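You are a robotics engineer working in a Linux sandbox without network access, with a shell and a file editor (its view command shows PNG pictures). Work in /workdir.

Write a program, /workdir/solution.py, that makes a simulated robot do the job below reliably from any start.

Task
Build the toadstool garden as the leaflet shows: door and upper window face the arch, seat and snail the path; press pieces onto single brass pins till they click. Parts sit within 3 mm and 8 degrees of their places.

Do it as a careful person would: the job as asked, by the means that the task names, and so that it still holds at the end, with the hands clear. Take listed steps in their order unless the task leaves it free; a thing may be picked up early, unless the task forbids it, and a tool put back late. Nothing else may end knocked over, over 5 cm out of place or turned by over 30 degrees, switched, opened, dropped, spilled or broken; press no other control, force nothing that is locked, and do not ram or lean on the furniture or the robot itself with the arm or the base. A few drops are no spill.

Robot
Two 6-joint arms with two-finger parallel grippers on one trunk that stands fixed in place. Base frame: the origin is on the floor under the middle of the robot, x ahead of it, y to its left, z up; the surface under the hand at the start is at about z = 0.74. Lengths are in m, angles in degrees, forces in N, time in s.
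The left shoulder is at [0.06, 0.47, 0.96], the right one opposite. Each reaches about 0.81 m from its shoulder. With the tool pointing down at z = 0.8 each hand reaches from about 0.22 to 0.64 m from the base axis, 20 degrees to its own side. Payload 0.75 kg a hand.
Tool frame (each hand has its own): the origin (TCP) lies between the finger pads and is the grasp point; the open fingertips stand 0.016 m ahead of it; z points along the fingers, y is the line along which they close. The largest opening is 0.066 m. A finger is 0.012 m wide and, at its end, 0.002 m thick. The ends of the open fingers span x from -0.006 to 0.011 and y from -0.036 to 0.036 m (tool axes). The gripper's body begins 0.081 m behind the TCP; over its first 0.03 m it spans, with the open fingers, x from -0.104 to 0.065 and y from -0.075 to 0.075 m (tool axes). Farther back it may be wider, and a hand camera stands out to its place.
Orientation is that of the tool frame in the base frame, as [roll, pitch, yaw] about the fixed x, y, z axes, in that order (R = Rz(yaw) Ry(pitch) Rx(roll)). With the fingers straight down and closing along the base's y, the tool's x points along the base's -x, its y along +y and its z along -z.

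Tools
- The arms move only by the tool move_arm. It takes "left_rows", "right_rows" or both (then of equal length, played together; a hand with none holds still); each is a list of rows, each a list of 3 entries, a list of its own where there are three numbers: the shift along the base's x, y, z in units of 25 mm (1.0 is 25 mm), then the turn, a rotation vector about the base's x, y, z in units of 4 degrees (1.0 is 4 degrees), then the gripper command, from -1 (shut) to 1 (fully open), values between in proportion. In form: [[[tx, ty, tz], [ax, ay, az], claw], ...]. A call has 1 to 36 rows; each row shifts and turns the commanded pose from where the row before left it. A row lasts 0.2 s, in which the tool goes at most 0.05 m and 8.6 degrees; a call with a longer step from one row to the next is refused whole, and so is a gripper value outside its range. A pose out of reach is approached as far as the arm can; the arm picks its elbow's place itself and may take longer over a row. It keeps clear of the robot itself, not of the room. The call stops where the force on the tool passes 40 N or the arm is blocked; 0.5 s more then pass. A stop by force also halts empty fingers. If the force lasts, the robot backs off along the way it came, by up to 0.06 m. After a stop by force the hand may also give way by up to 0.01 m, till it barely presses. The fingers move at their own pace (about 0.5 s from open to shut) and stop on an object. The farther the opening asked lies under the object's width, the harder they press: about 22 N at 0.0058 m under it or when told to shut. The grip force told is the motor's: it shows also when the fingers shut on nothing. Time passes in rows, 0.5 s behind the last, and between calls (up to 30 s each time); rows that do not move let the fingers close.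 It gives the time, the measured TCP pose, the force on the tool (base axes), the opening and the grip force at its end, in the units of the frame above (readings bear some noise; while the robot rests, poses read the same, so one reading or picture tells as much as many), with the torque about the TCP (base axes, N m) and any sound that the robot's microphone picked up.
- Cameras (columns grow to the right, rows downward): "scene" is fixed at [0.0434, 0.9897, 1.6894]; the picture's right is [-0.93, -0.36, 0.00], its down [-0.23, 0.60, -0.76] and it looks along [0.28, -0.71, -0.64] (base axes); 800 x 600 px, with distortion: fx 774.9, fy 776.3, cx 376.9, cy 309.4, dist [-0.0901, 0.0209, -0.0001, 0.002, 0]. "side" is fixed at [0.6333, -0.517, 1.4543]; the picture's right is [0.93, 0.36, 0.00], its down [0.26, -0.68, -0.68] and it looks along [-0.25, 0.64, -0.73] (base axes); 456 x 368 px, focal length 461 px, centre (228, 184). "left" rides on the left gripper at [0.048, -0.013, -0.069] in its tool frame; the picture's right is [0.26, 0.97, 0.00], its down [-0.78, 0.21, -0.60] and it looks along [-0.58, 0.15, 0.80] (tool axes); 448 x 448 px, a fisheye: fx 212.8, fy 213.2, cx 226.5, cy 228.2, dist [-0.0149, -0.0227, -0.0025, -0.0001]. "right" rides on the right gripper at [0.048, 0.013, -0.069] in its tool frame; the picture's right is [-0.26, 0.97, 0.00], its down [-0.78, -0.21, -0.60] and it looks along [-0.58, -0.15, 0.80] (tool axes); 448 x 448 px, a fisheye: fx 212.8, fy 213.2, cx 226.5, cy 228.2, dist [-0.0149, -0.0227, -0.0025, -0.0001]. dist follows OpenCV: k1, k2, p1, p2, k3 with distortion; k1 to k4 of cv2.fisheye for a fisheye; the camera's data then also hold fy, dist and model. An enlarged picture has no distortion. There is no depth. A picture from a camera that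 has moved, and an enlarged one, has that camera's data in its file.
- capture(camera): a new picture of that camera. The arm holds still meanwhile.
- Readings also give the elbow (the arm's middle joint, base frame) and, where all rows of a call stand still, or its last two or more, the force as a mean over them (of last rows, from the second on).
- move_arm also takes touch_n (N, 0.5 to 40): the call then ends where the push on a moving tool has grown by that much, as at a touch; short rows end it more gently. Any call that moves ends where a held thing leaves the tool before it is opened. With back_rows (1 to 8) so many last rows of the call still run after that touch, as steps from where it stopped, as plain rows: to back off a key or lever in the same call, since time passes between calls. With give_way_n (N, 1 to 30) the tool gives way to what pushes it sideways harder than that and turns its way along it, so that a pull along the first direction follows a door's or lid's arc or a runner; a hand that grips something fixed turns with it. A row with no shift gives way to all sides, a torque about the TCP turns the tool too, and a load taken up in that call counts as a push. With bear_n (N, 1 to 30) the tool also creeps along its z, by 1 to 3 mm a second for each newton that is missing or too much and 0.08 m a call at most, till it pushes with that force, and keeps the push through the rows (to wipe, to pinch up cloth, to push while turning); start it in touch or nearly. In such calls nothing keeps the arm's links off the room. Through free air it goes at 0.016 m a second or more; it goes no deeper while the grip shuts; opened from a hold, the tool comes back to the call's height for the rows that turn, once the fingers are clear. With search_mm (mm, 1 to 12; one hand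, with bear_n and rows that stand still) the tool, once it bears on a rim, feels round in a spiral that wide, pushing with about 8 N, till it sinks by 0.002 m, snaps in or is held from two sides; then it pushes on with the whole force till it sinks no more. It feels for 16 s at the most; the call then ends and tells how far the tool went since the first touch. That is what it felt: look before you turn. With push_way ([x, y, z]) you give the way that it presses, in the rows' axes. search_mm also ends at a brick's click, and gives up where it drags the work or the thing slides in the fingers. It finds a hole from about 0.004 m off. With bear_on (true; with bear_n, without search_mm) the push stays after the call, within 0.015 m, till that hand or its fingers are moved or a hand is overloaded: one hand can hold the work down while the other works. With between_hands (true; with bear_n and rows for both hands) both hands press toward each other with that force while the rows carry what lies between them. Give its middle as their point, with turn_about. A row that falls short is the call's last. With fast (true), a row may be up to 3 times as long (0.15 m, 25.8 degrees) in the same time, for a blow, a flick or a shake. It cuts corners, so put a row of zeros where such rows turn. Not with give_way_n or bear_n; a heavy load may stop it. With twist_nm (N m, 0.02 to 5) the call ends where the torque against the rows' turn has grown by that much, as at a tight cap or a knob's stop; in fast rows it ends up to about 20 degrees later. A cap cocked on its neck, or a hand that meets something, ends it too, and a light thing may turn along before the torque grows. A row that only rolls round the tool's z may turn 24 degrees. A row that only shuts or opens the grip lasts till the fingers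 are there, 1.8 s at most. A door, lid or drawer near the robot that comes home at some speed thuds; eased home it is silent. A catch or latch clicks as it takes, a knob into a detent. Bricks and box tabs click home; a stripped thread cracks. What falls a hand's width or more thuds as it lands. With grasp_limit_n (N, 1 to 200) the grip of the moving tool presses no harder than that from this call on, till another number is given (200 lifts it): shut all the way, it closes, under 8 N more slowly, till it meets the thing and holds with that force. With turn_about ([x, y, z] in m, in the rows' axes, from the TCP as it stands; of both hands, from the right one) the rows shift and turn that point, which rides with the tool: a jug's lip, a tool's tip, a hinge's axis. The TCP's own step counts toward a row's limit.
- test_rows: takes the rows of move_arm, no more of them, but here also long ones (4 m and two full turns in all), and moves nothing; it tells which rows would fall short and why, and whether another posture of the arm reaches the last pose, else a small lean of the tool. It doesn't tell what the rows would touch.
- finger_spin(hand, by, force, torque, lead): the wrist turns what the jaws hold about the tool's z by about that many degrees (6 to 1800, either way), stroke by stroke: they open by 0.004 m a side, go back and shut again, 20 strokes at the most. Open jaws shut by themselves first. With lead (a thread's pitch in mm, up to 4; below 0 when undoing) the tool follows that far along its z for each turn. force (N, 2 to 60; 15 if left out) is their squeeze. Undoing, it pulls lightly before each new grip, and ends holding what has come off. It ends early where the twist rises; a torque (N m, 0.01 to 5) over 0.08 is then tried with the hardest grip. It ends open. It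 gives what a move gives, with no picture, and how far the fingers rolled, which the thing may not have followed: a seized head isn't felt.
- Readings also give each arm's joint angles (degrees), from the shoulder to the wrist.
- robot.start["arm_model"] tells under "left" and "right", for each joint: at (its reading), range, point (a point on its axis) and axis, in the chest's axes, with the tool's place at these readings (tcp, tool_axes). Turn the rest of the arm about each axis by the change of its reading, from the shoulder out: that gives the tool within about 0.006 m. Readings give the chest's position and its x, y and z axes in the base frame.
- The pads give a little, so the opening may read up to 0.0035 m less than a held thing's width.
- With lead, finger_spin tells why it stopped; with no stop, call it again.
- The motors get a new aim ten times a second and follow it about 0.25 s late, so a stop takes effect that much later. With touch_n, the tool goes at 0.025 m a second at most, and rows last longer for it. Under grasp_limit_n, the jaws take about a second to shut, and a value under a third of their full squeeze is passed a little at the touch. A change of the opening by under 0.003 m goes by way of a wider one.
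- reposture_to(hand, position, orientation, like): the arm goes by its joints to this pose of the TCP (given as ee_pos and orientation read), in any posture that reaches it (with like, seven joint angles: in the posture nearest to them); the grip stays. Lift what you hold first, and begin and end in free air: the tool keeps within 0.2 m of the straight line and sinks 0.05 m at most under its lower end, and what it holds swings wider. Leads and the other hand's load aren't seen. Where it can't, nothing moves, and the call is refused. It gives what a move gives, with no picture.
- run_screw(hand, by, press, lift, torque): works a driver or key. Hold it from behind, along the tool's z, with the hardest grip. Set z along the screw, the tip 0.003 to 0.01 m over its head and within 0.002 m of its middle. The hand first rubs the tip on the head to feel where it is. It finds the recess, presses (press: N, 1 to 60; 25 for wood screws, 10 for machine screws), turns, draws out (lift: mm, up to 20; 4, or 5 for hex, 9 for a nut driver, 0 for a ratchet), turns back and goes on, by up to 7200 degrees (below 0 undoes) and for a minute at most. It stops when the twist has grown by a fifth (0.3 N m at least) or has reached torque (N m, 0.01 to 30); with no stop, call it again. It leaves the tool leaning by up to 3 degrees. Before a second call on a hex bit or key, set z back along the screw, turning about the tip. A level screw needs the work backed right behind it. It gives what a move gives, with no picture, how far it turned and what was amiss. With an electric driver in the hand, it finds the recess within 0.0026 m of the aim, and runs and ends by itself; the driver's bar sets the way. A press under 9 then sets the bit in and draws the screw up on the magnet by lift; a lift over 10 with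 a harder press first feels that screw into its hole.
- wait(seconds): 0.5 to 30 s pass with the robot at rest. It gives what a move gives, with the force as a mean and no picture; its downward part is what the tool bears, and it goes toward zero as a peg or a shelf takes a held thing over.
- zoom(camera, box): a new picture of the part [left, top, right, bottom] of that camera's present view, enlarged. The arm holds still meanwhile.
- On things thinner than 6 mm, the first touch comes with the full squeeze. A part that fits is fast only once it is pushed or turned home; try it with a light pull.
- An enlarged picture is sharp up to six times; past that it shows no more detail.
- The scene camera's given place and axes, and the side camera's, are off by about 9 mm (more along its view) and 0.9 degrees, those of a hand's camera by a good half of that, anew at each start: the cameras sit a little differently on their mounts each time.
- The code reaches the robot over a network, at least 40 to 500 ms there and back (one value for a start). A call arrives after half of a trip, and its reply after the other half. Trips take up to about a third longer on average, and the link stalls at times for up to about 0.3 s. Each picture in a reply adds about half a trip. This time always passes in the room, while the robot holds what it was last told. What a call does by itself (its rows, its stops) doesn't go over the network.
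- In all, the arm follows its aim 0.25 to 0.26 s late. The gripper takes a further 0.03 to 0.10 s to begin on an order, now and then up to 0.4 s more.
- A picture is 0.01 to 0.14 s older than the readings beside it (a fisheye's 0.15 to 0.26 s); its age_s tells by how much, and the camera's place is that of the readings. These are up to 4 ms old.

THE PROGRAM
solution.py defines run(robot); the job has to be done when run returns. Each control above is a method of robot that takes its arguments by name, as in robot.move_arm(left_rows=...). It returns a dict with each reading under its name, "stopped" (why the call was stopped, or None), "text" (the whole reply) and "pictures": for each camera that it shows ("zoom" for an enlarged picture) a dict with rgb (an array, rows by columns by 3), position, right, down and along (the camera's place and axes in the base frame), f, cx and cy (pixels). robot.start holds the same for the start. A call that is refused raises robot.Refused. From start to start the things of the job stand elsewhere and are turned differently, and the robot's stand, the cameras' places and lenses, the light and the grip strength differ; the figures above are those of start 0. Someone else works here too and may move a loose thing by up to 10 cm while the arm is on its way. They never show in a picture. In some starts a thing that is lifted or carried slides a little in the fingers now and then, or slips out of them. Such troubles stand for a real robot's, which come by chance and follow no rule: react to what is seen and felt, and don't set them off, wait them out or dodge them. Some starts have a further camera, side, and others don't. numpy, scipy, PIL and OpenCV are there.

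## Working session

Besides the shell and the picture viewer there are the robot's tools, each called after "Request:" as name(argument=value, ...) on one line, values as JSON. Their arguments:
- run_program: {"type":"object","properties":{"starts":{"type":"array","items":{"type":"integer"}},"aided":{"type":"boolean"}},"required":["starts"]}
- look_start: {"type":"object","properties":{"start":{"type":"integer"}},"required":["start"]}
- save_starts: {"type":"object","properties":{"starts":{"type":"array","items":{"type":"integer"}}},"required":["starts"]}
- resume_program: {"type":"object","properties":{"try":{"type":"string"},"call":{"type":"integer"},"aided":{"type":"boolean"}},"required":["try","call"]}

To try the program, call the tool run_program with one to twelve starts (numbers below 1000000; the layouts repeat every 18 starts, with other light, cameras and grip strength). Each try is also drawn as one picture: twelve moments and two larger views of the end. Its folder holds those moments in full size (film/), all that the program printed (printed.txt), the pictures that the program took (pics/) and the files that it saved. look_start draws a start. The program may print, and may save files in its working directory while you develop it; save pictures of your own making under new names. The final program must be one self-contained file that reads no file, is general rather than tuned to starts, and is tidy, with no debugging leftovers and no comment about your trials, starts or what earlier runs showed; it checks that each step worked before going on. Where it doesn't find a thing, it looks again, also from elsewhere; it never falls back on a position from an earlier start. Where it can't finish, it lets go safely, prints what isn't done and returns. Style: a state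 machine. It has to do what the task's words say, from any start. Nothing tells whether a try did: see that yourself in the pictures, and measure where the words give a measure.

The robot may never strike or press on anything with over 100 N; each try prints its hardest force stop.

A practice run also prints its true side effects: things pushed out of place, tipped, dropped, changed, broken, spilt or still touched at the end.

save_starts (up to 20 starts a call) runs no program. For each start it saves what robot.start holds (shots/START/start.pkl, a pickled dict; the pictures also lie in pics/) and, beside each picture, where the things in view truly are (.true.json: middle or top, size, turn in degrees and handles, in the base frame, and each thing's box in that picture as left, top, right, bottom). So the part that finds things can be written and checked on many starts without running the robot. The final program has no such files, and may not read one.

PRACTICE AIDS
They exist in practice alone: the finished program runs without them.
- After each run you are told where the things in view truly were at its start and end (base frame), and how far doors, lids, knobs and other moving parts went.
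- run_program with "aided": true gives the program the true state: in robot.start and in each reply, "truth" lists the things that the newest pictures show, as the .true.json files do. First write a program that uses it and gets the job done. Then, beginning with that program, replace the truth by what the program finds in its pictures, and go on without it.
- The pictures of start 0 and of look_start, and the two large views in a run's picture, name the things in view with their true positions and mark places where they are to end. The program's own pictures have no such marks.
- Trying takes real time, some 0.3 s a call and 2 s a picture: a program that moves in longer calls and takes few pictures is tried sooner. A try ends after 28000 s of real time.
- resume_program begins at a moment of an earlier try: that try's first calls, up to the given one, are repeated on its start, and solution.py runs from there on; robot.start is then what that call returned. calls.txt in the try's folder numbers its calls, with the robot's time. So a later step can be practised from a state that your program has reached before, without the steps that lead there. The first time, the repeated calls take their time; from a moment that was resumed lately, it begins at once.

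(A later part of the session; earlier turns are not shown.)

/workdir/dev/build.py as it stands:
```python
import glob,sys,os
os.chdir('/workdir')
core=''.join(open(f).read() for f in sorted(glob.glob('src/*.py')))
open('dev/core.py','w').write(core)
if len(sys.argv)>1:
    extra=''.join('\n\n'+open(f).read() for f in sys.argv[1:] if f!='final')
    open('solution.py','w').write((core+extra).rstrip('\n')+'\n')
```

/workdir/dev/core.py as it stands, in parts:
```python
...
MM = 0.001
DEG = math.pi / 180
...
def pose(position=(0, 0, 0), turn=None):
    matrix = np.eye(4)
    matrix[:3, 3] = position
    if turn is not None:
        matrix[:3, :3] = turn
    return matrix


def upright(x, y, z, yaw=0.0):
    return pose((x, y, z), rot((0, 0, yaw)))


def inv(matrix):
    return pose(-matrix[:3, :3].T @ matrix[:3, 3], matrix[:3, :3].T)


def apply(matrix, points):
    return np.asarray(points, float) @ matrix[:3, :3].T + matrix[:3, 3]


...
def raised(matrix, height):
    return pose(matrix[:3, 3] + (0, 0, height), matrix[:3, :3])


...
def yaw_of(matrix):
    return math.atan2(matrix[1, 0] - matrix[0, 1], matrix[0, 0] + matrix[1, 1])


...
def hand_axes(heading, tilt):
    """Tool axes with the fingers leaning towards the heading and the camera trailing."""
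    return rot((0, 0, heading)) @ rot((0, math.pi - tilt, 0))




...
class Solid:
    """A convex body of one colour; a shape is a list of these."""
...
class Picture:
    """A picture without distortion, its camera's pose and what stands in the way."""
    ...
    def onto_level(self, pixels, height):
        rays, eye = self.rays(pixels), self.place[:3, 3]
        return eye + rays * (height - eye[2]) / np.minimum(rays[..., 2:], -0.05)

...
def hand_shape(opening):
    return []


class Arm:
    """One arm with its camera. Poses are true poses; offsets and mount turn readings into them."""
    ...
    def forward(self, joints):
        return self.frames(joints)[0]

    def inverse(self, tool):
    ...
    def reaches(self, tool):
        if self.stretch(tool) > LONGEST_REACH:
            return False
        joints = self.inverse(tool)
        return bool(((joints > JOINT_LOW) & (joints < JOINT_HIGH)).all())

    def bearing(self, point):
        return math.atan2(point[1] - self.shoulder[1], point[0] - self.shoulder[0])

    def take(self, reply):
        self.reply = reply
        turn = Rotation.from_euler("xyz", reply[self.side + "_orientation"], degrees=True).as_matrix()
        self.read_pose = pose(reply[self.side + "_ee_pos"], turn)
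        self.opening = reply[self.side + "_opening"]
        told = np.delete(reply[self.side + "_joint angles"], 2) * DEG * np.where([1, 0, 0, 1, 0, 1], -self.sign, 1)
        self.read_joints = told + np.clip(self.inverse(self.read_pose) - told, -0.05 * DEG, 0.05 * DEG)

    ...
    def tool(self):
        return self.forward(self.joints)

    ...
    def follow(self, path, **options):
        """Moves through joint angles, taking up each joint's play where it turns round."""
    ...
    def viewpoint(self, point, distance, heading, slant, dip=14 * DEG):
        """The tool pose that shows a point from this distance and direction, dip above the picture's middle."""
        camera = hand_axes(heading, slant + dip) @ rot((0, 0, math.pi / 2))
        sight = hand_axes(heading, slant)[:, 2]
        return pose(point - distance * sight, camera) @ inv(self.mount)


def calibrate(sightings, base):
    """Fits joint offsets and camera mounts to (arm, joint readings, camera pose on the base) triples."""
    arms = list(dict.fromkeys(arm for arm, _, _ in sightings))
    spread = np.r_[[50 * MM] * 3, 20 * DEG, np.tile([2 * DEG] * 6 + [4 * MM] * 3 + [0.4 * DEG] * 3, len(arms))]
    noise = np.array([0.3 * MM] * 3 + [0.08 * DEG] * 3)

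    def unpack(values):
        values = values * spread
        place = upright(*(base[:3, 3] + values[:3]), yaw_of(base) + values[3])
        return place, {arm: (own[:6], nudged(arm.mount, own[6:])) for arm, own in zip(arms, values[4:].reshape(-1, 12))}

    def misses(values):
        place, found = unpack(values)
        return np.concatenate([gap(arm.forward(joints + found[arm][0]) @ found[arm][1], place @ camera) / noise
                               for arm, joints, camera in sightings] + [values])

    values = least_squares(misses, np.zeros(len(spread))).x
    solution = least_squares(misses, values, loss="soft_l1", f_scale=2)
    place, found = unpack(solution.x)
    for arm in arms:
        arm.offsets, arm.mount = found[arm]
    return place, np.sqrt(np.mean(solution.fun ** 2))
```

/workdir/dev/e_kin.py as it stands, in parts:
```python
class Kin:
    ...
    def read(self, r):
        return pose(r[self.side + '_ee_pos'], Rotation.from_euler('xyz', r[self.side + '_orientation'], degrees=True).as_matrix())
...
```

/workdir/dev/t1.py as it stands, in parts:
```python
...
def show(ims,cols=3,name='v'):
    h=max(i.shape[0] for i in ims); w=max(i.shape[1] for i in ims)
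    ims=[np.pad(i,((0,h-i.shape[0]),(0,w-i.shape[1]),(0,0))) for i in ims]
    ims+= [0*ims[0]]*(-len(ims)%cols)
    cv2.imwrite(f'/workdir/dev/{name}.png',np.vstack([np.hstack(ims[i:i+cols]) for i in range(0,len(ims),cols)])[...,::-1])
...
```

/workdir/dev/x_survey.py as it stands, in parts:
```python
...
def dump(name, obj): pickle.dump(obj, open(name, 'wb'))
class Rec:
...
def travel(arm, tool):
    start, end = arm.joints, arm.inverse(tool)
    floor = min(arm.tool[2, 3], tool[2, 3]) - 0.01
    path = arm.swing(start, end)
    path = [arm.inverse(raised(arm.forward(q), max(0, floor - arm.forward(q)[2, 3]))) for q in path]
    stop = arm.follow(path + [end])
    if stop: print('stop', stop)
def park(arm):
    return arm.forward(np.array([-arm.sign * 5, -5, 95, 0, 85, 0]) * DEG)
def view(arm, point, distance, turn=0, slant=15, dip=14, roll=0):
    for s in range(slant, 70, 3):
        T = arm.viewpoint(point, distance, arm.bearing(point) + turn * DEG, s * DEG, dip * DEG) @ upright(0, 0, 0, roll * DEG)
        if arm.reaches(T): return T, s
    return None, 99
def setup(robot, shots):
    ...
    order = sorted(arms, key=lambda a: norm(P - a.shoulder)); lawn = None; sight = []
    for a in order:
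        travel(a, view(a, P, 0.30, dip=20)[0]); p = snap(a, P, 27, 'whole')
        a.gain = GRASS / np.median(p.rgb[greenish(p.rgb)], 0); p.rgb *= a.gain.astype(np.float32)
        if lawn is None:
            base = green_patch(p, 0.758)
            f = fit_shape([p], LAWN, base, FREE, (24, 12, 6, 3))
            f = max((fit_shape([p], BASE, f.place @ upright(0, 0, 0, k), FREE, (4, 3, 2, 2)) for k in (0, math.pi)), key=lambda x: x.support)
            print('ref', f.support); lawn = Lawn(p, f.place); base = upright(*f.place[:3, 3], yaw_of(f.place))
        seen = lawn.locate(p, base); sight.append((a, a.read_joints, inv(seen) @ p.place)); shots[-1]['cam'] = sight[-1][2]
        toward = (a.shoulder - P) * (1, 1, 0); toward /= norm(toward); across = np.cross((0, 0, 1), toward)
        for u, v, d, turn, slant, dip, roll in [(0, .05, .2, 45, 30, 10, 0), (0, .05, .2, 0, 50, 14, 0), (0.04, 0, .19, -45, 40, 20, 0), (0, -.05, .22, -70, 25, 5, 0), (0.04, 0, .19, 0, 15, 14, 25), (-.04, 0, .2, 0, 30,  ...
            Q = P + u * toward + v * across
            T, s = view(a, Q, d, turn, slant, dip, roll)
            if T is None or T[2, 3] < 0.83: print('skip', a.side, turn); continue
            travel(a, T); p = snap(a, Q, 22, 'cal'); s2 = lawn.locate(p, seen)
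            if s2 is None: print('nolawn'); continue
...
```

View /workdir/dev/v.png

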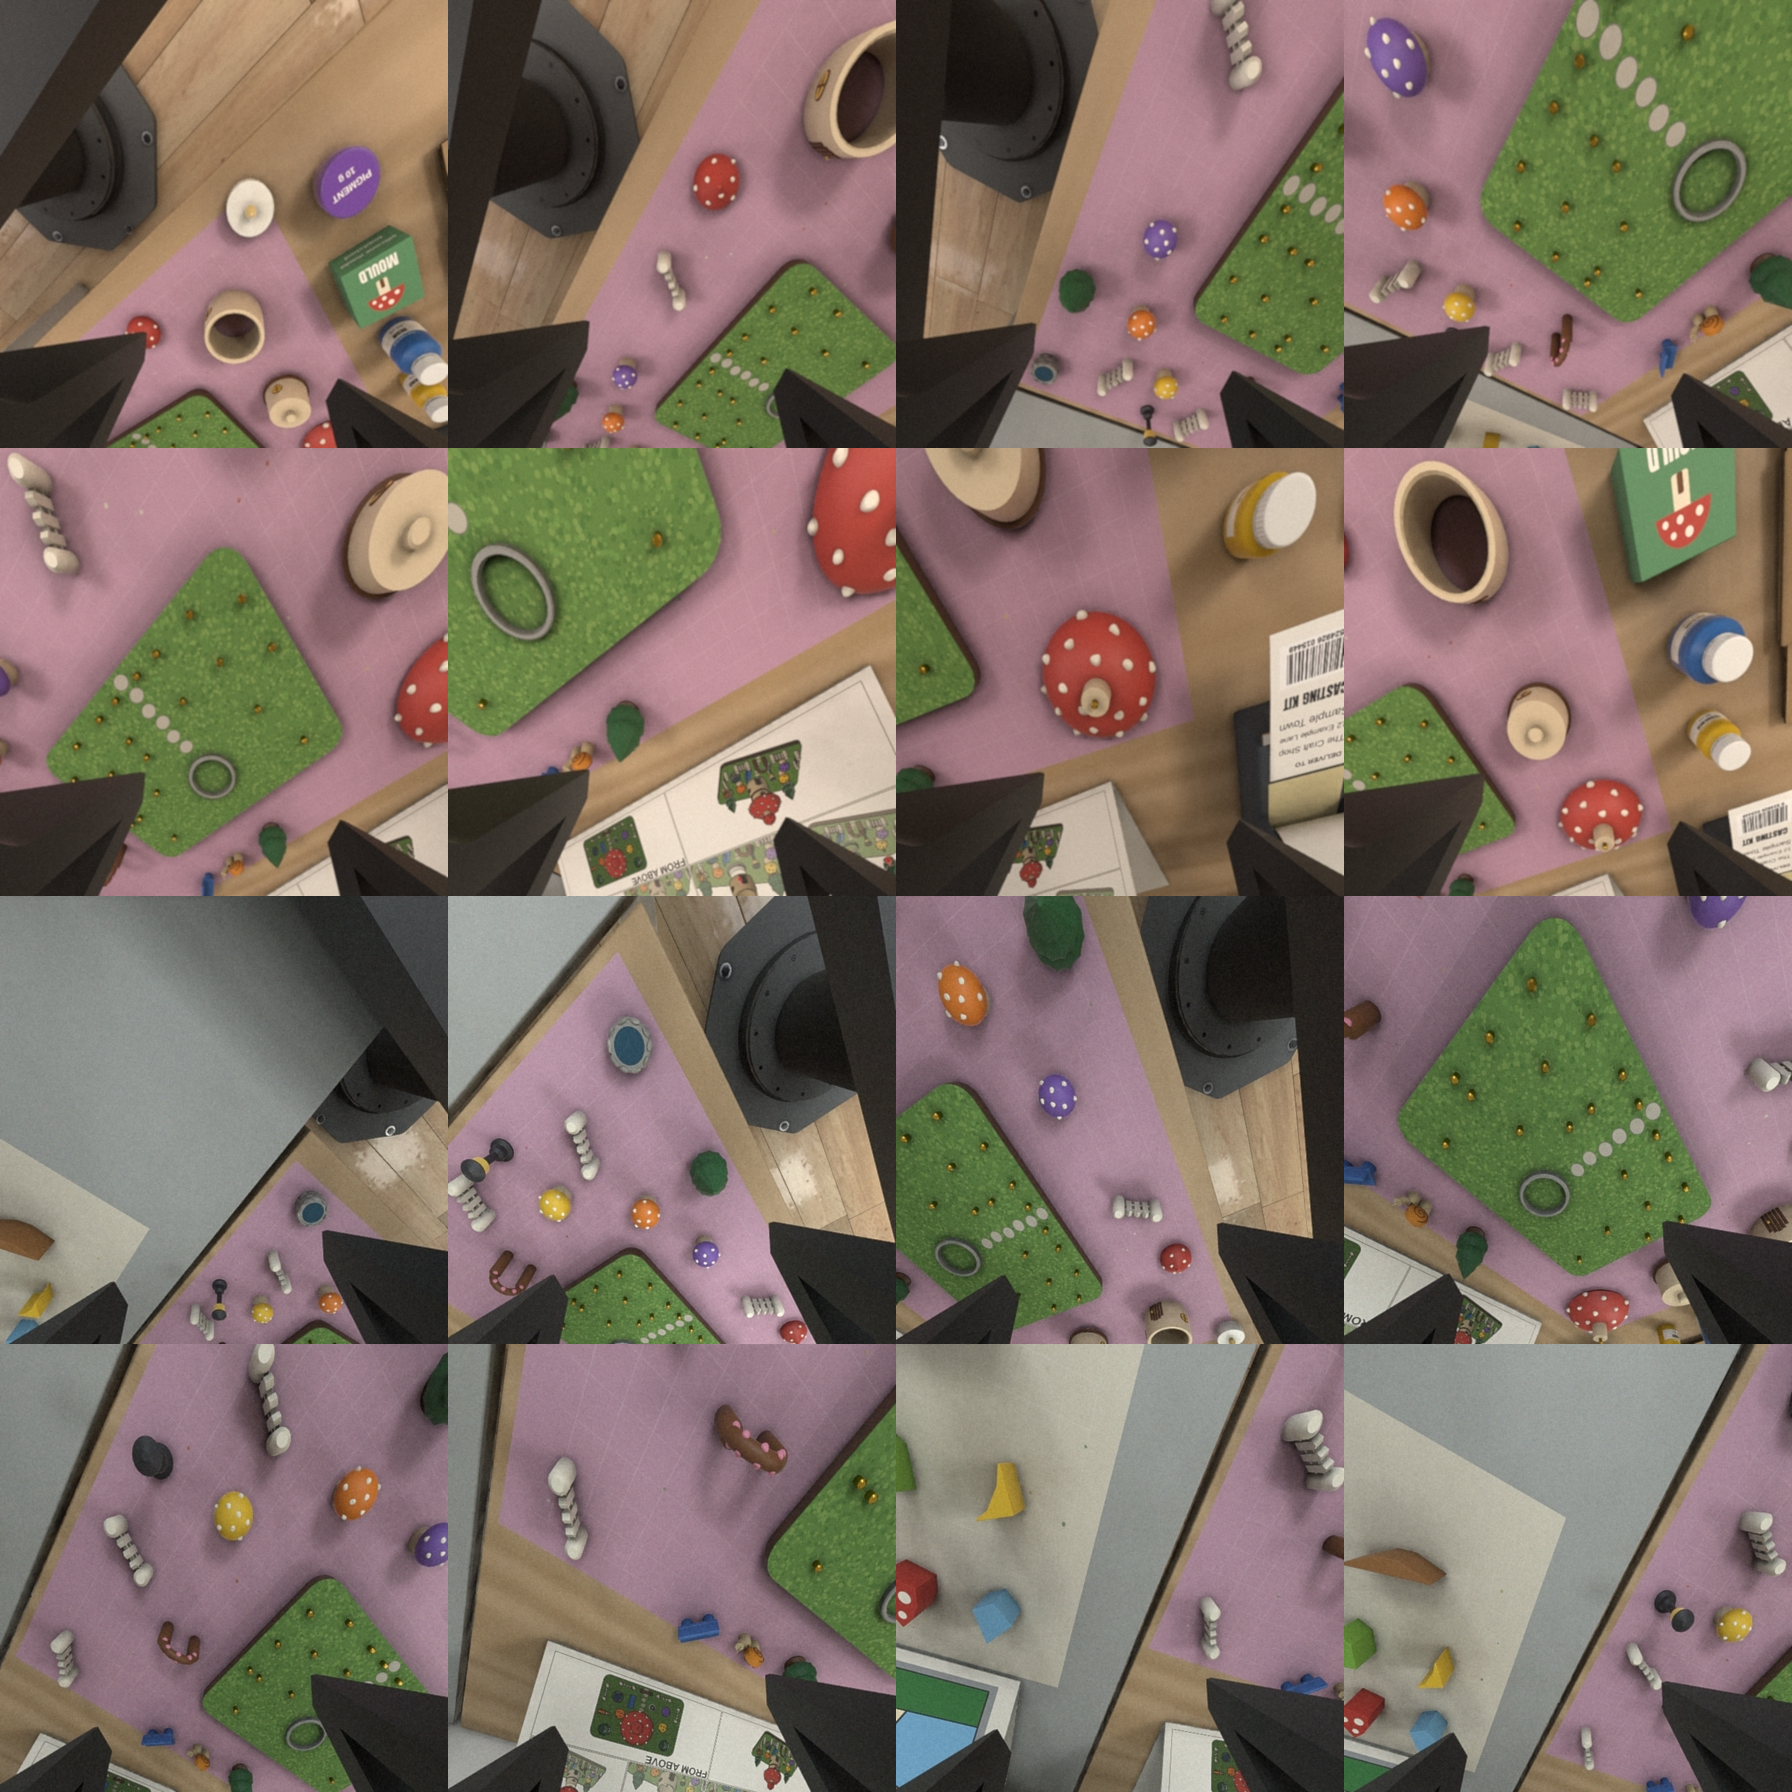

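```bash
cd /workdir && cat >> dev/t1.py <<'E'

import types
def load(path):
    D=pickle.load(open(path,'rb')); A={}
    for side,(o,m,g) in D['arms'].items():
        a=Arm(types.SimpleNamespace(start=D['start']),side); a.offsets,a.mount,a.gain=o,m,g; A[side]=a
    for s in D['shots']:
        a=A[s['side']]; s['tool']=a.forward(s['q']+a.offsets)
        s['pic']=Picture(s['data'],s['tool']@a.mount,a.gain,[Solid('black',apply(inv(a.mount),p*MM)/MM) for p in hand_shape(s['opening'])])
    D['A']=A; return D
E
python - <<'E'
import sys; sys.path.insert(0,'/workdir/dev')
from t1 import *
D=load('runs/008_start1/data.pkl'); S=[s['pic'] for s in D['shots'] if s['tag']=='survey']
print(S[1].onto_level([716-448,181],0.752),S[9].onto_level([709-448,1172-896],0.765),S[5].onto_level([624-448,728-448],0.765),S[12].onto_level([152,1458-1344],0.76))
E
cat > dev/x_close.py <<'E'
def run(robot):
    robot = Rec(robot); shots = []
    arms, base, lawn, snap, t = setup(robot, shots)
    if abs(base[1, 3] - 0.06) < 0.01:
        things = [(x['name'], x['centre'], max(x['size'])) for x in t if 'base' not in x['name'] and not ('toadstool' in x['name'] and 'yellow' not in x['name'])]
        things = [x for i, x in enumerate(things) if i not in (0, 3)]
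        things += EXTRA
        for a in arms:
            for name, P, size in things:
                P = np.array(P)
                if (P[1] > 0) != (a.side == 'left'): continue
                for turn, slant, d in [(0, 20, .2), (-50, 58, .22), (0, 66, .25), (50, 58, .22), (100, 45, .2), (-100, 45, .2)]:
                    T, s = view(a, P, d, turn, slant, 8)
                    if T is None or T[2, 3] < 0.815: continue
                    if T[2, 3] < 0.86 and (T[1, 3] > 0.3 or T[0, 3] > 0.6): continue
                    travel(a, raised(a.tool, max(0, 0.89 - a.tool[2, 3]))); travel(a, raised(T, max(0, 0.89 - T[2, 3]))); travel(a, T)
                    snap(a, P, max(9.5, math.degrees(0.7 * size / d)), name); shots[-1]['P'] = P
            travel(a, raised(a.tool, 0.08)); travel(a, park(a))
    else:
        L, R = arms
        H = np.array([0.40, 0.10, 0.90]); Q = H + (0, 0, 0.06)
        travel(L, pose(H, hand_axes(L.bearing(H), 0)))
        T, s = view(R, Q, 0.33, 0, 69, 5); T = R.viewpoint(Q, 0.33, R.bearing(Q), 78 * DEG, 5 * DEG); print(R.reaches(T))
        travel(R, T); to = math.atan2(*(Q - (R.tool @ R.mount)[:3, 3])[1::-1])
        for claw in (1, -1):
            L.claw = claw
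            for k in (0, 45, 90, 135, 180, 225, 270, 315) if claw > 0 else (0, 90, 180):
                T = pose(H, hand_axes(to + k * DEG, 0))
                if not L.reaches(T): continue
                travel(L, T); L.follow([L.inverse(T)] * 3)
                snap(R, Q, 20, 'hand'); L.take(robot.last); shots[-1].update(other=L.tool, oopen=L.opening)
                if k % 90 == 0: snap(R, H, 10, 'hand'); shots[-1].update(other=L.tool, oopen=L.opening)
        travel(R, park(R))
        for claw in (1, 0.3, -0.6, -1):
            L.claw = claw; L.follow([L.joints] * 5); snap(L, L.tool[:3, 3], 33, 'own')
    dump('data.pkl', dict(start=robot.start, shots=shots, base=base, arms={a.side: (a.offsets, a.mount, a.gain) for a in arms}, log=robot.log, truth=t))
E
```

```text
[0.31 0.18 0.75] [ 0.29 -0.08  0.77] [0.62 0.06 0.77] [ 0.44 -0.2   0.76]
```

```bash
cd /workdir && python - <<'E'
import sys; sys.path.insert(0,'/workdir/dev')
from t1 import *
D=load('runs/008_start1/data.pkl'); S=[s['pic'] for s in D['shots'] if s['tag']=='survey']
ex=[('cap',S[1].onto_level([716-448,181],0.752).round(4).tolist(),.036),('tree',S[9].onto_level([709-448,1172-896],0.765).round(4).tolist(),.06),('lamp',S[12].onto_level([152,1458-1344],0.765).round(4).tolist(),.05)]
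s=open('dev/x_close.py').read().replace('EXTRA',repr(ex)); open('dev/x_close.py','w').write(s)
s=open('src/g_arm.py').read().replace("spread = np.r_[[50 * MM] * 3, 20 * DEG, np.tile([2 * DEG] * 6 + [4 * MM] * 3 + [0.4 * DEG] * 3, len(arms))]","per_arm = np.r_[np.array([1.5, 0.7, 0.7, 3, 2, 3]) * DEG, [4 * MM] * 3, [0.4 * DEG] * 3]\n    spread = np.r_[50 * MM, 50 * MM, 1.5 * MM, 20 * DEG, np.tile(per_arm, len(arms))]"); open('src/g_arm.py','w').write(s)
s=open('dev/x_survey.py').read().replace("base = upright(*f.place[:3, 3], yaw_of(f.place))","base = upright(*f.place[:2, 3], 0.758, yaw_of(f.place))"); open('dev/x_survey.py','w').write(s)
E
python dev/build.py dev/x_survey.py dev/x_close.py
```

```text
(no output)
```

Request:
run_program(starts=[0,1], aided=true)

```text
start 0: the program crashed; ended at 75 s after 37 calls; force stops 0; side effects: none; picture: runs/009_start0/film.png
truly, at the start (base frame, m): garden base middle [0.483, 0.11, 0.753], turned -89.0 degrees; picket fence middle [0.615, 0.215, 0.755], turned -56.0 degrees; picket fence middle [0.584, -0.132, 0.755], turned 158.0 degrees; picket fence middle [0.453, -0.077, 0.755], turned 178.0 degrees; picket fence middle [0.448, -0.121, 0.755], turned -8.0 degrees; rose arch middle [0.514, -0.063, 0.768], turned -60.0 degrees; blue garden seat middle [0.572, -0.052, 0.755], turned 84.0 degrees; orange snail middle [0.338, 0.153, 0.756], turned 91.0 degrees; battery tea light middle [0.309, 0.095, 0.757], turned -41.0 degrees; lower cottage storey middle [0.397, 0.291, 0.763], turned 96.0 degrees; upper cottage storey middle [0.486, 0.342, 0.767], turned -116.0 degrees; red cottage roof middle [0.608, 0.333, 0.771], turned 93.0 degrees; stone well middle [0.646, -0.138, 0.75], turned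 -21.0 degrees; tiny yellow toadstool middle [0.359, 0.001, 0.758], turned -83.0 degrees; tiny purple toadstool middle [0.3, -0.093, 0.758], turned -153.0 degrees; tiny orange toadstool middle [0.309, 0.033, 0.758], turned 163.0 degrees
truly, at the end (base frame, m): garden base middle [0.483, 0.11, 0.753], turned -89.0 degrees; picket fence middle [0.615, 0.215, 0.755], turned -56.0 degrees; picket fence middle [0.584, -0.132, 0.755], turned 158.0 degrees; picket fence middle [0.453, -0.077, 0.755], turned 178.0 degrees; picket fence middle [0.448, -0.121, 0.755], turned -8.0 degrees; rose arch middle [0.514, -0.063, 0.768], turned -60.0 degrees; blue garden seat middle [0.572, -0.052, 0.755], turned 84.0 degrees; orange snail middle [0.338, 0.153, 0.756], turned 91.0 degrees; battery tea light middle [0.309, 0.095, 0.757], turned -41.0 degrees; lower cottage storey middle [0.397, 0.291, 0.763], turned 96.0 degrees; upper cottage storey middle [0.486, 0.342, 0.767], turned -116.0 degrees; red cottage roof middle [0.608, 0.333, 0.771], turned 93.0 degrees; stone well middle [0.646, -0.138, 0.75], turned -21.0 degrees; tiny yellow toadstool middle [0.359, 0.001, 0.758], turned -83.0 degrees; tiny purple toadstool middle [0.3, -0.093, 0.758], turned -153.0 degrees; tiny orange toadstool middle [0.309, 0.033, 0.758], turned 163.0 degrees
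ref 0.90135926
skip right 45
skip right -70
skip right 80
cal 0.81 13 [0.4861 0.1104 0.7586] -89.6 [0.483, 0.11, 0.753] -89.0
True
Traceback (most recent call last):
  File "solution.py", line 760, in run
    snap(R, Q, 20, 'hand'); L.take(robot.last); shots[-1].update(other=L.tool, oopen=L.opening)
                            ~~~~~~^^^^^^^^^^^^
  File "solution.py", line 547, in take
    turn = Rotation.from_euler("xyz", reply[self.side + "_orientation"], degrees=True).as_matrix()
                                      ~~~~~^^^^^^^^^^^^^^^^^^^^^^^^^^^^
KeyError: 'left_orientation'

start 1: the program ran to its end; ended at 481 s after 251 calls; force stops 0; side effects: none; picture: runs/009_start1/film.png
truly, at the start (base frame, m): garden base middle [0.482, 0.062, 0.753], turned -90.0 degrees; picket fence middle [0.612, -0.186, 0.755], turned 32.0 degrees; picket fence middle [0.368, -0.159, 0.755], turned 65.0 degrees; picket fence middle [0.321, 0.099, 0.755], turned 147.0 degrees; picket fence middle [0.491, -0.184, 0.755], turned -113.0 degrees; rose arch middle [0.522, -0.113, 0.768], turned -78.0 degrees; blue garden seat middle [0.636, -0.059, 0.755], turned 136.0 degrees; orange snail middle [0.626, -0.006, 0.756], turned 87.0 degrees; battery tea light middle [0.282, 0.33, 0.757], turned 86.0 degrees; lower cottage storey middle [0.351, 0.264, 0.763], turned 9.0 degrees; upper cottage storey middle [0.468, 0.259, 0.767], turned -89.0 degrees; red cottage roof middle [0.595, 0.271, 0.771], turned -101.0 degrees; stone well middle [0.294, -0.187, 0.75], turned 145.0 degrees; tiny yellow toadstool middle [0.423, -0.139, 0.758], turned -74.0 degrees; tiny purple toadstool middle [0.337, -0.013, 0.758], turned 152.0 degrees; tiny orange toadstool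 middle [0.36, -0.084, 0.758], turned -124.0 degrees
truly, at the end (base frame, m): garden base middle [0.482, 0.062, 0.753], turned -90.0 degrees; picket fence middle [0.612, -0.186, 0.755], turned 32.0 degrees; picket fence middle [0.368, -0.159, 0.755], turned 65.0 degrees; picket fence middle [0.321, 0.099, 0.755], turned 147.0 degrees; picket fence middle [0.491, -0.184, 0.755], turned -113.0 degrees; rose arch middle [0.522, -0.113, 0.768], turned -78.0 degrees; blue garden seat middle [0.636, -0.059, 0.755], turned 136.0 degrees; orange snail middle [0.626, -0.006, 0.756], turned 87.0 degrees; battery tea light middle [0.282, 0.33, 0.757], turned 86.0 degrees; lower cottage storey middle [0.351, 0.264, 0.763], turned 9.0 degrees; upper cottage storey middle [0.468, 0.259, 0.767], turned -89.0 degrees; red cottage roof middle [0.595, 0.271, 0.771], turned -101.0 degrees; stone well middle [0.294, -0.187, 0.75], turned 145.0 degrees; tiny yellow toadstool middle [0.423, -0.139, 0.758], turned -74.0 degrees; tiny purple toadstool middle [0.337, -0.013, 0.758], turned 152.0 degrees; tiny orange toadstool middle [0.36, -0.084, 0.758], turned -124.0 degrees
ref 0.8176422
skip right -70
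skip right 80
cal 0.96 14 [0.4836 0.0588 0.7589] -90.2 [0.482, 0.062, 0.753] -90.0
```

```bash
cd /workdir && sed -i 's/ L.take(robot.last);//' dev/x_close.py && python dev/build.py dev/x_survey.py dev/x_close.py; python - <<'E'
import sys; sys.path.insert(0,'/workdir/dev')
from t1 import *
D=load('runs/009_start1/data.pkl'); S=[s for s in D['shots'] if 'P' in s]
print([(i,s['tag'][-8:]) for i,s in enumerate(S)])
def crop(s,n=300):
    p=s['pic']; return cv2.resize(np.clip(s['data']['rgb']*D['A'][s['side']].gain*1.3,0,255).astype(np.uint8),(n,n),interpolation=cv2.INTER_AREA)[::-1,::-1]
show([crop(s,224) for s in S],9)
E
```

```text
[(0, 'et fence'), (1, 'et fence'), (2, 'et fence'), (3, 'et fence'), (4, 'et fence'), (5, 'ea light'), (6, 'ea light'), (7, 'e storey'), (8, 'e storey'), (9, 'e storey'), (10, 'e storey'), (11, 'e storey'), (12, 'e storey'), (13, 'age roof'), (14, 'age roof'), (15, 'cap'), (16, 'cap'), (17, 'cap'), (18, 'cap'), (19, 'cap'), (20, 'et fence'), (21, 'et fence'), (22, 'et fence'), (23, 'et fence'), (24, 'et fence'), (25, 'ose arch'), (26, 'ose arch'), (27, 'ose arch'), (28, 'den seat'), (29, 'den seat'), (30, 'den seat'), (31, 'ge snail'), (32, 'ge snail'), (33, 'one well'), (34, 'one well'), (35, 'one well'), (36, 'one well'), (37, 'one well'), (38, 'oadstool'), (39, 'oadstool'), (40, 'oadstool'), (41, 'oadstool'), (42, 'oadstool'), (43, 'tree'), (44, 'tree'), (45, 'tree'), (46, 'tree'), (47, 'tree'), (48, 'lamp'), (49, 'lamp'), (50, 'lamp'), (51, 'lamp'), (52, 'lamp')]
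```

View /workdir/dev/v.png

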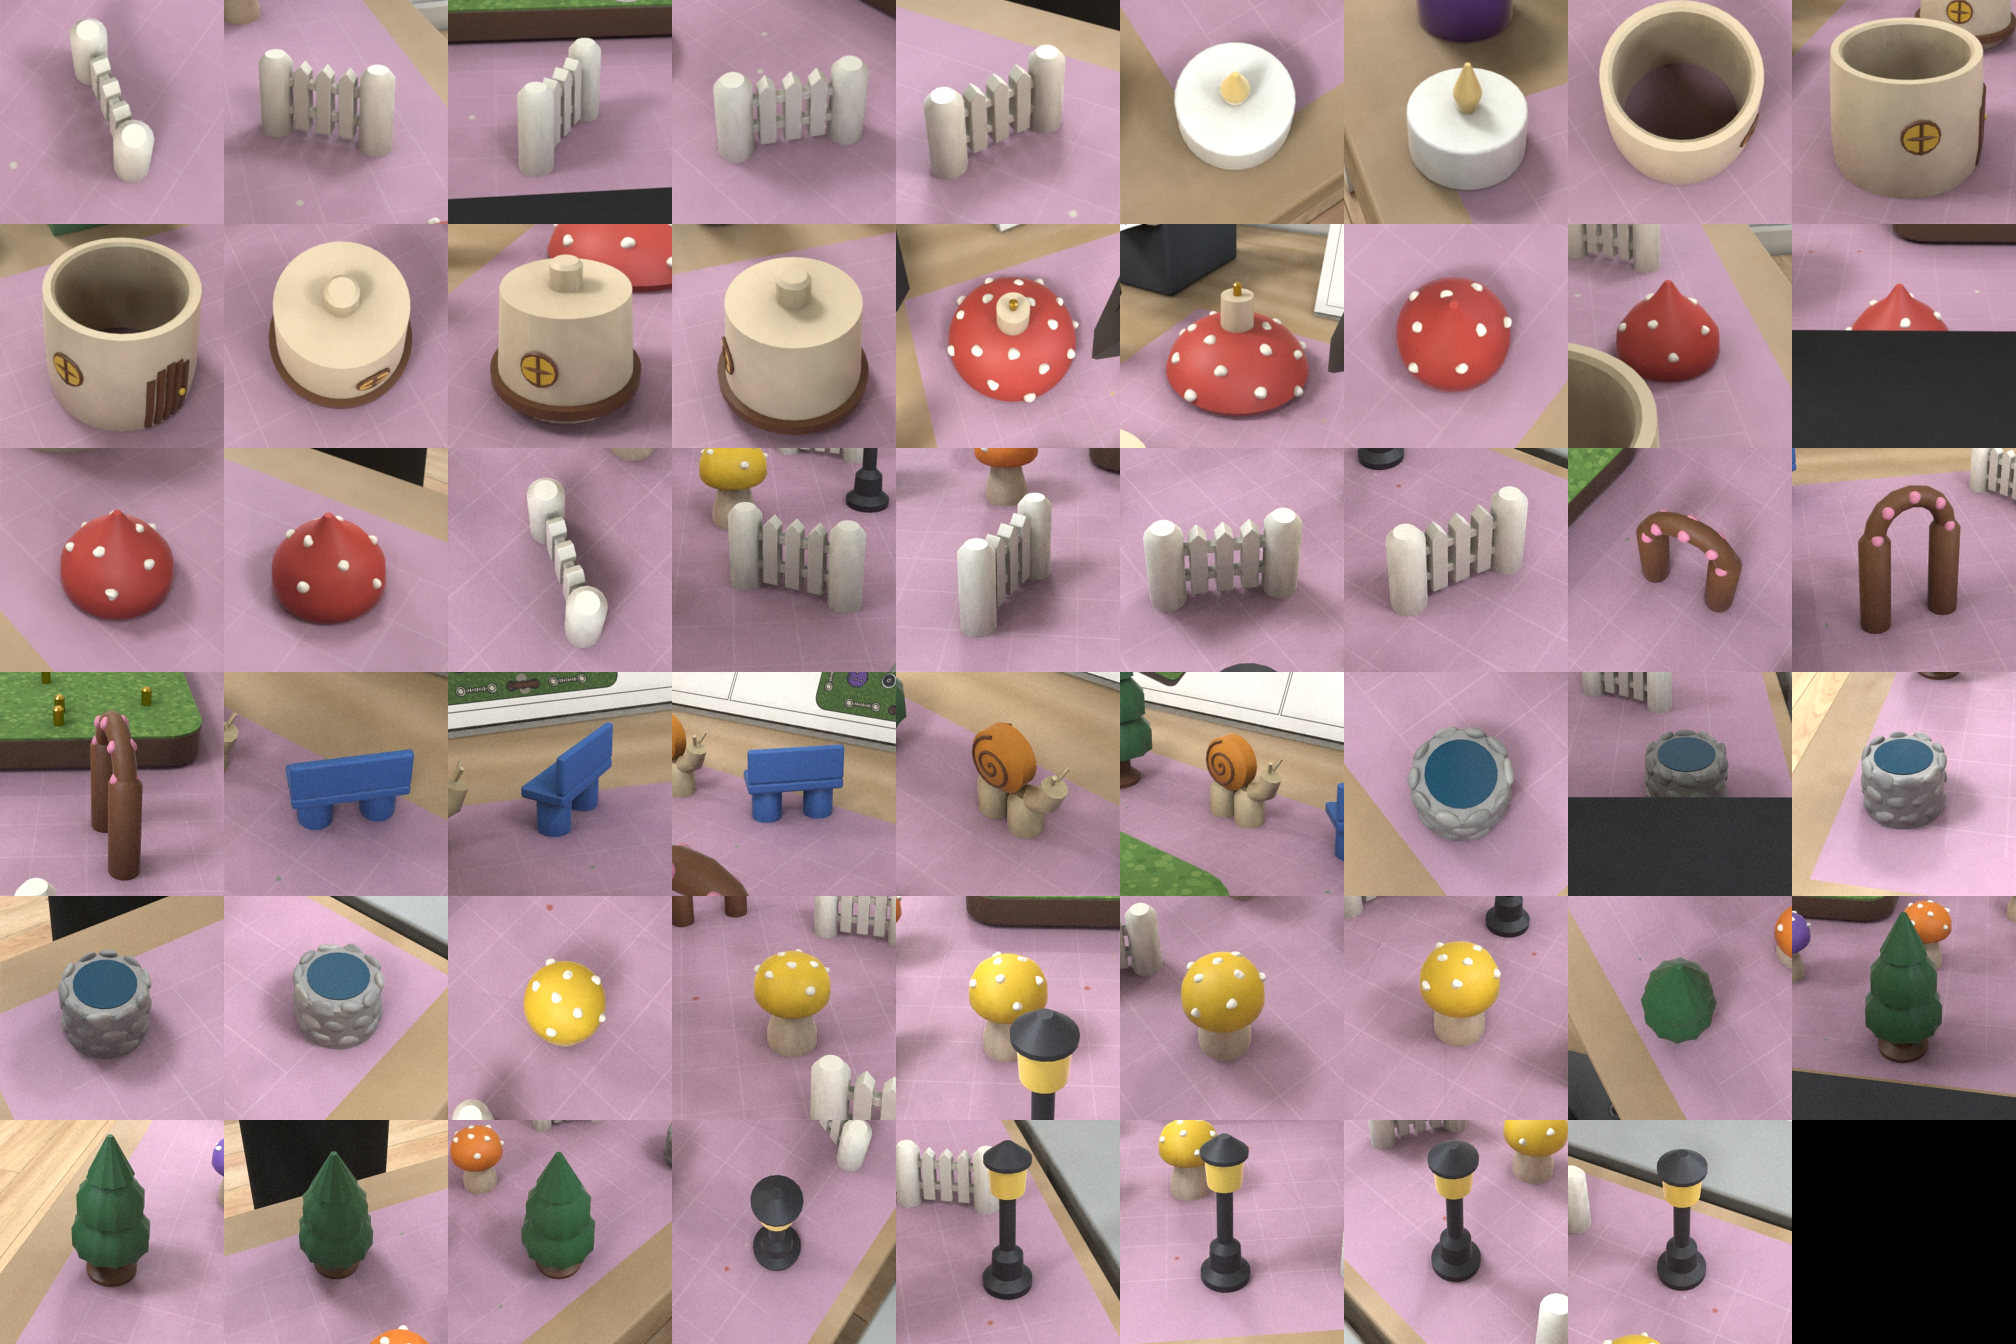

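Request:
run_program(starts=[0], aided=true)

```text
start 0: the program ran to its end; ended at 134 s after 84 calls; force stops 0; side effects: none; picture: runs/010_start0/film.png
truly, at the start (base frame, m): garden base middle [0.483, 0.11, 0.753], turned -89.0 degrees; picket fence middle [0.615, 0.215, 0.755], turned -56.0 degrees; picket fence middle [0.584, -0.132, 0.755], turned 158.0 degrees; picket fence middle [0.453, -0.077, 0.755], turned 178.0 degrees; picket fence middle [0.448, -0.121, 0.755], turned -8.0 degrees; rose arch middle [0.514, -0.063, 0.768], turned -60.0 degrees; blue garden seat middle [0.572, -0.052, 0.755], turned 84.0 degrees; orange snail middle [0.338, 0.153, 0.756], turned 91.0 degrees; battery tea light middle [0.309, 0.095, 0.757], turned -41.0 degrees; lower cottage storey middle [0.397, 0.291, 0.763], turned 96.0 degrees; upper cottage storey middle [0.486, 0.342, 0.767], turned -116.0 degrees; red cottage roof middle [0.608, 0.333, 0.771], turned 93.0 degrees; stone well middle [0.646, -0.138, 0.75], turned -21.0 degrees; tiny yellow toadstool middle [0.359, 0.001, 0.758], turned -83.0 degrees; tiny purple toadstool middle [0.3, -0.093, 0.758], turned -153.0 degrees; tiny orange toadstool middle [0.309, 0.033, 0.758], turned 163.0 degrees
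truly, at the end (base frame, m): garden base middle [0.483, 0.11, 0.753], turned -89.0 degrees; picket fence middle [0.615, 0.215, 0.755], turned -56.0 degrees; picket fence middle [0.584, -0.132, 0.755], turned 158.0 degrees; picket fence middle [0.453, -0.077, 0.755], turned 178.0 degrees; picket fence middle [0.448, -0.121, 0.755], turned -8.0 degrees; rose arch middle [0.514, -0.063, 0.768], turned -60.0 degrees; blue garden seat middle [0.572, -0.052, 0.755], turned 84.0 degrees; orange snail middle [0.338, 0.153, 0.756], turned 91.0 degrees; battery tea light middle [0.309, 0.095, 0.757], turned -41.0 degrees; lower cottage storey middle [0.397, 0.291, 0.763], turned 96.0 degrees; upper cottage storey middle [0.486, 0.342, 0.767], turned -116.0 degrees; red cottage roof middle [0.608, 0.333, 0.771], turned 93.0 degrees; stone well middle [0.646, -0.138, 0.75], turned -21.0 degrees; tiny yellow toadstool middle [0.359, 0.001, 0.758], turned -83.0 degrees; tiny purple toadstool middle [0.3, -0.093, 0.758], turned -153.0 degrees; tiny orange toadstool middle [0.309, 0.033, 0.758], turned 163.0 degrees
ref 0.8890411
skip right 45
skip right -70
skip right 80
cal 0.75 13 [0.4869 0.1099 0.7581] -89.6 [0.483, 0.11, 0.753] -89.0
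True
```

```bash
cd /workdir && python - <<'E'
import sys; sys.path.insert(0,'/workdir/dev')
from t1 import *
D=load('runs/010_start0/data.pkl'); S=[s for s in D['shots'] if s['tag'] in('hand','own')]
def crop(s,n=400):
    return cv2.resize((255*np.clip(s['data']['rgb']/255*1.2,0,1)**0.6).astype(np.uint8),(n,n),interpolation=cv2.INTER_AREA)[::-1,::-1]
show([crop(s) for s in S],5)
print([(i,s['data']['f'],s.get('oopen'),s['opening']) for i,s in enumerate(S)])
E
```

```text
[(0, 565.7, 0.0659, 0.0659), (1, 1163.7, 0.0659, 0.0659), (2, 565.7, 0.0659, 0.0659), (3, 565.7, 0.0659, 0.0659), (4, 1163.7, 0.0659, 0.0659), (5, 565.7, 0.0659, 0.0659), (6, 565.7, 0.0659, 0.0659), (7, 1163.7, 0.0659, 0.0659), (8, 565.7, 0.0659, 0.0659), (9, 565.7, 0.0659, 0.0659), (10, 1163.7, 0.0659, 0.0659), (11, 565.7, 0.0659, 0.0659), (12, 565.7, 0.0, 0.0659), (13, 1163.7, 0.0, 0.0659), (14, 565.7, 0.0, 0.0659), (15, 1163.7, 0.0, 0.0659), (16, 565.7, 0.0, 0.0659), (17, 1163.7, 0.0, 0.0659), (18, 284.0, None, 0.0655), (19, 284.0, None, 0.0425), (20, 284.0, None, 0.0137), (21, 284.0, None, 0.0)]
```

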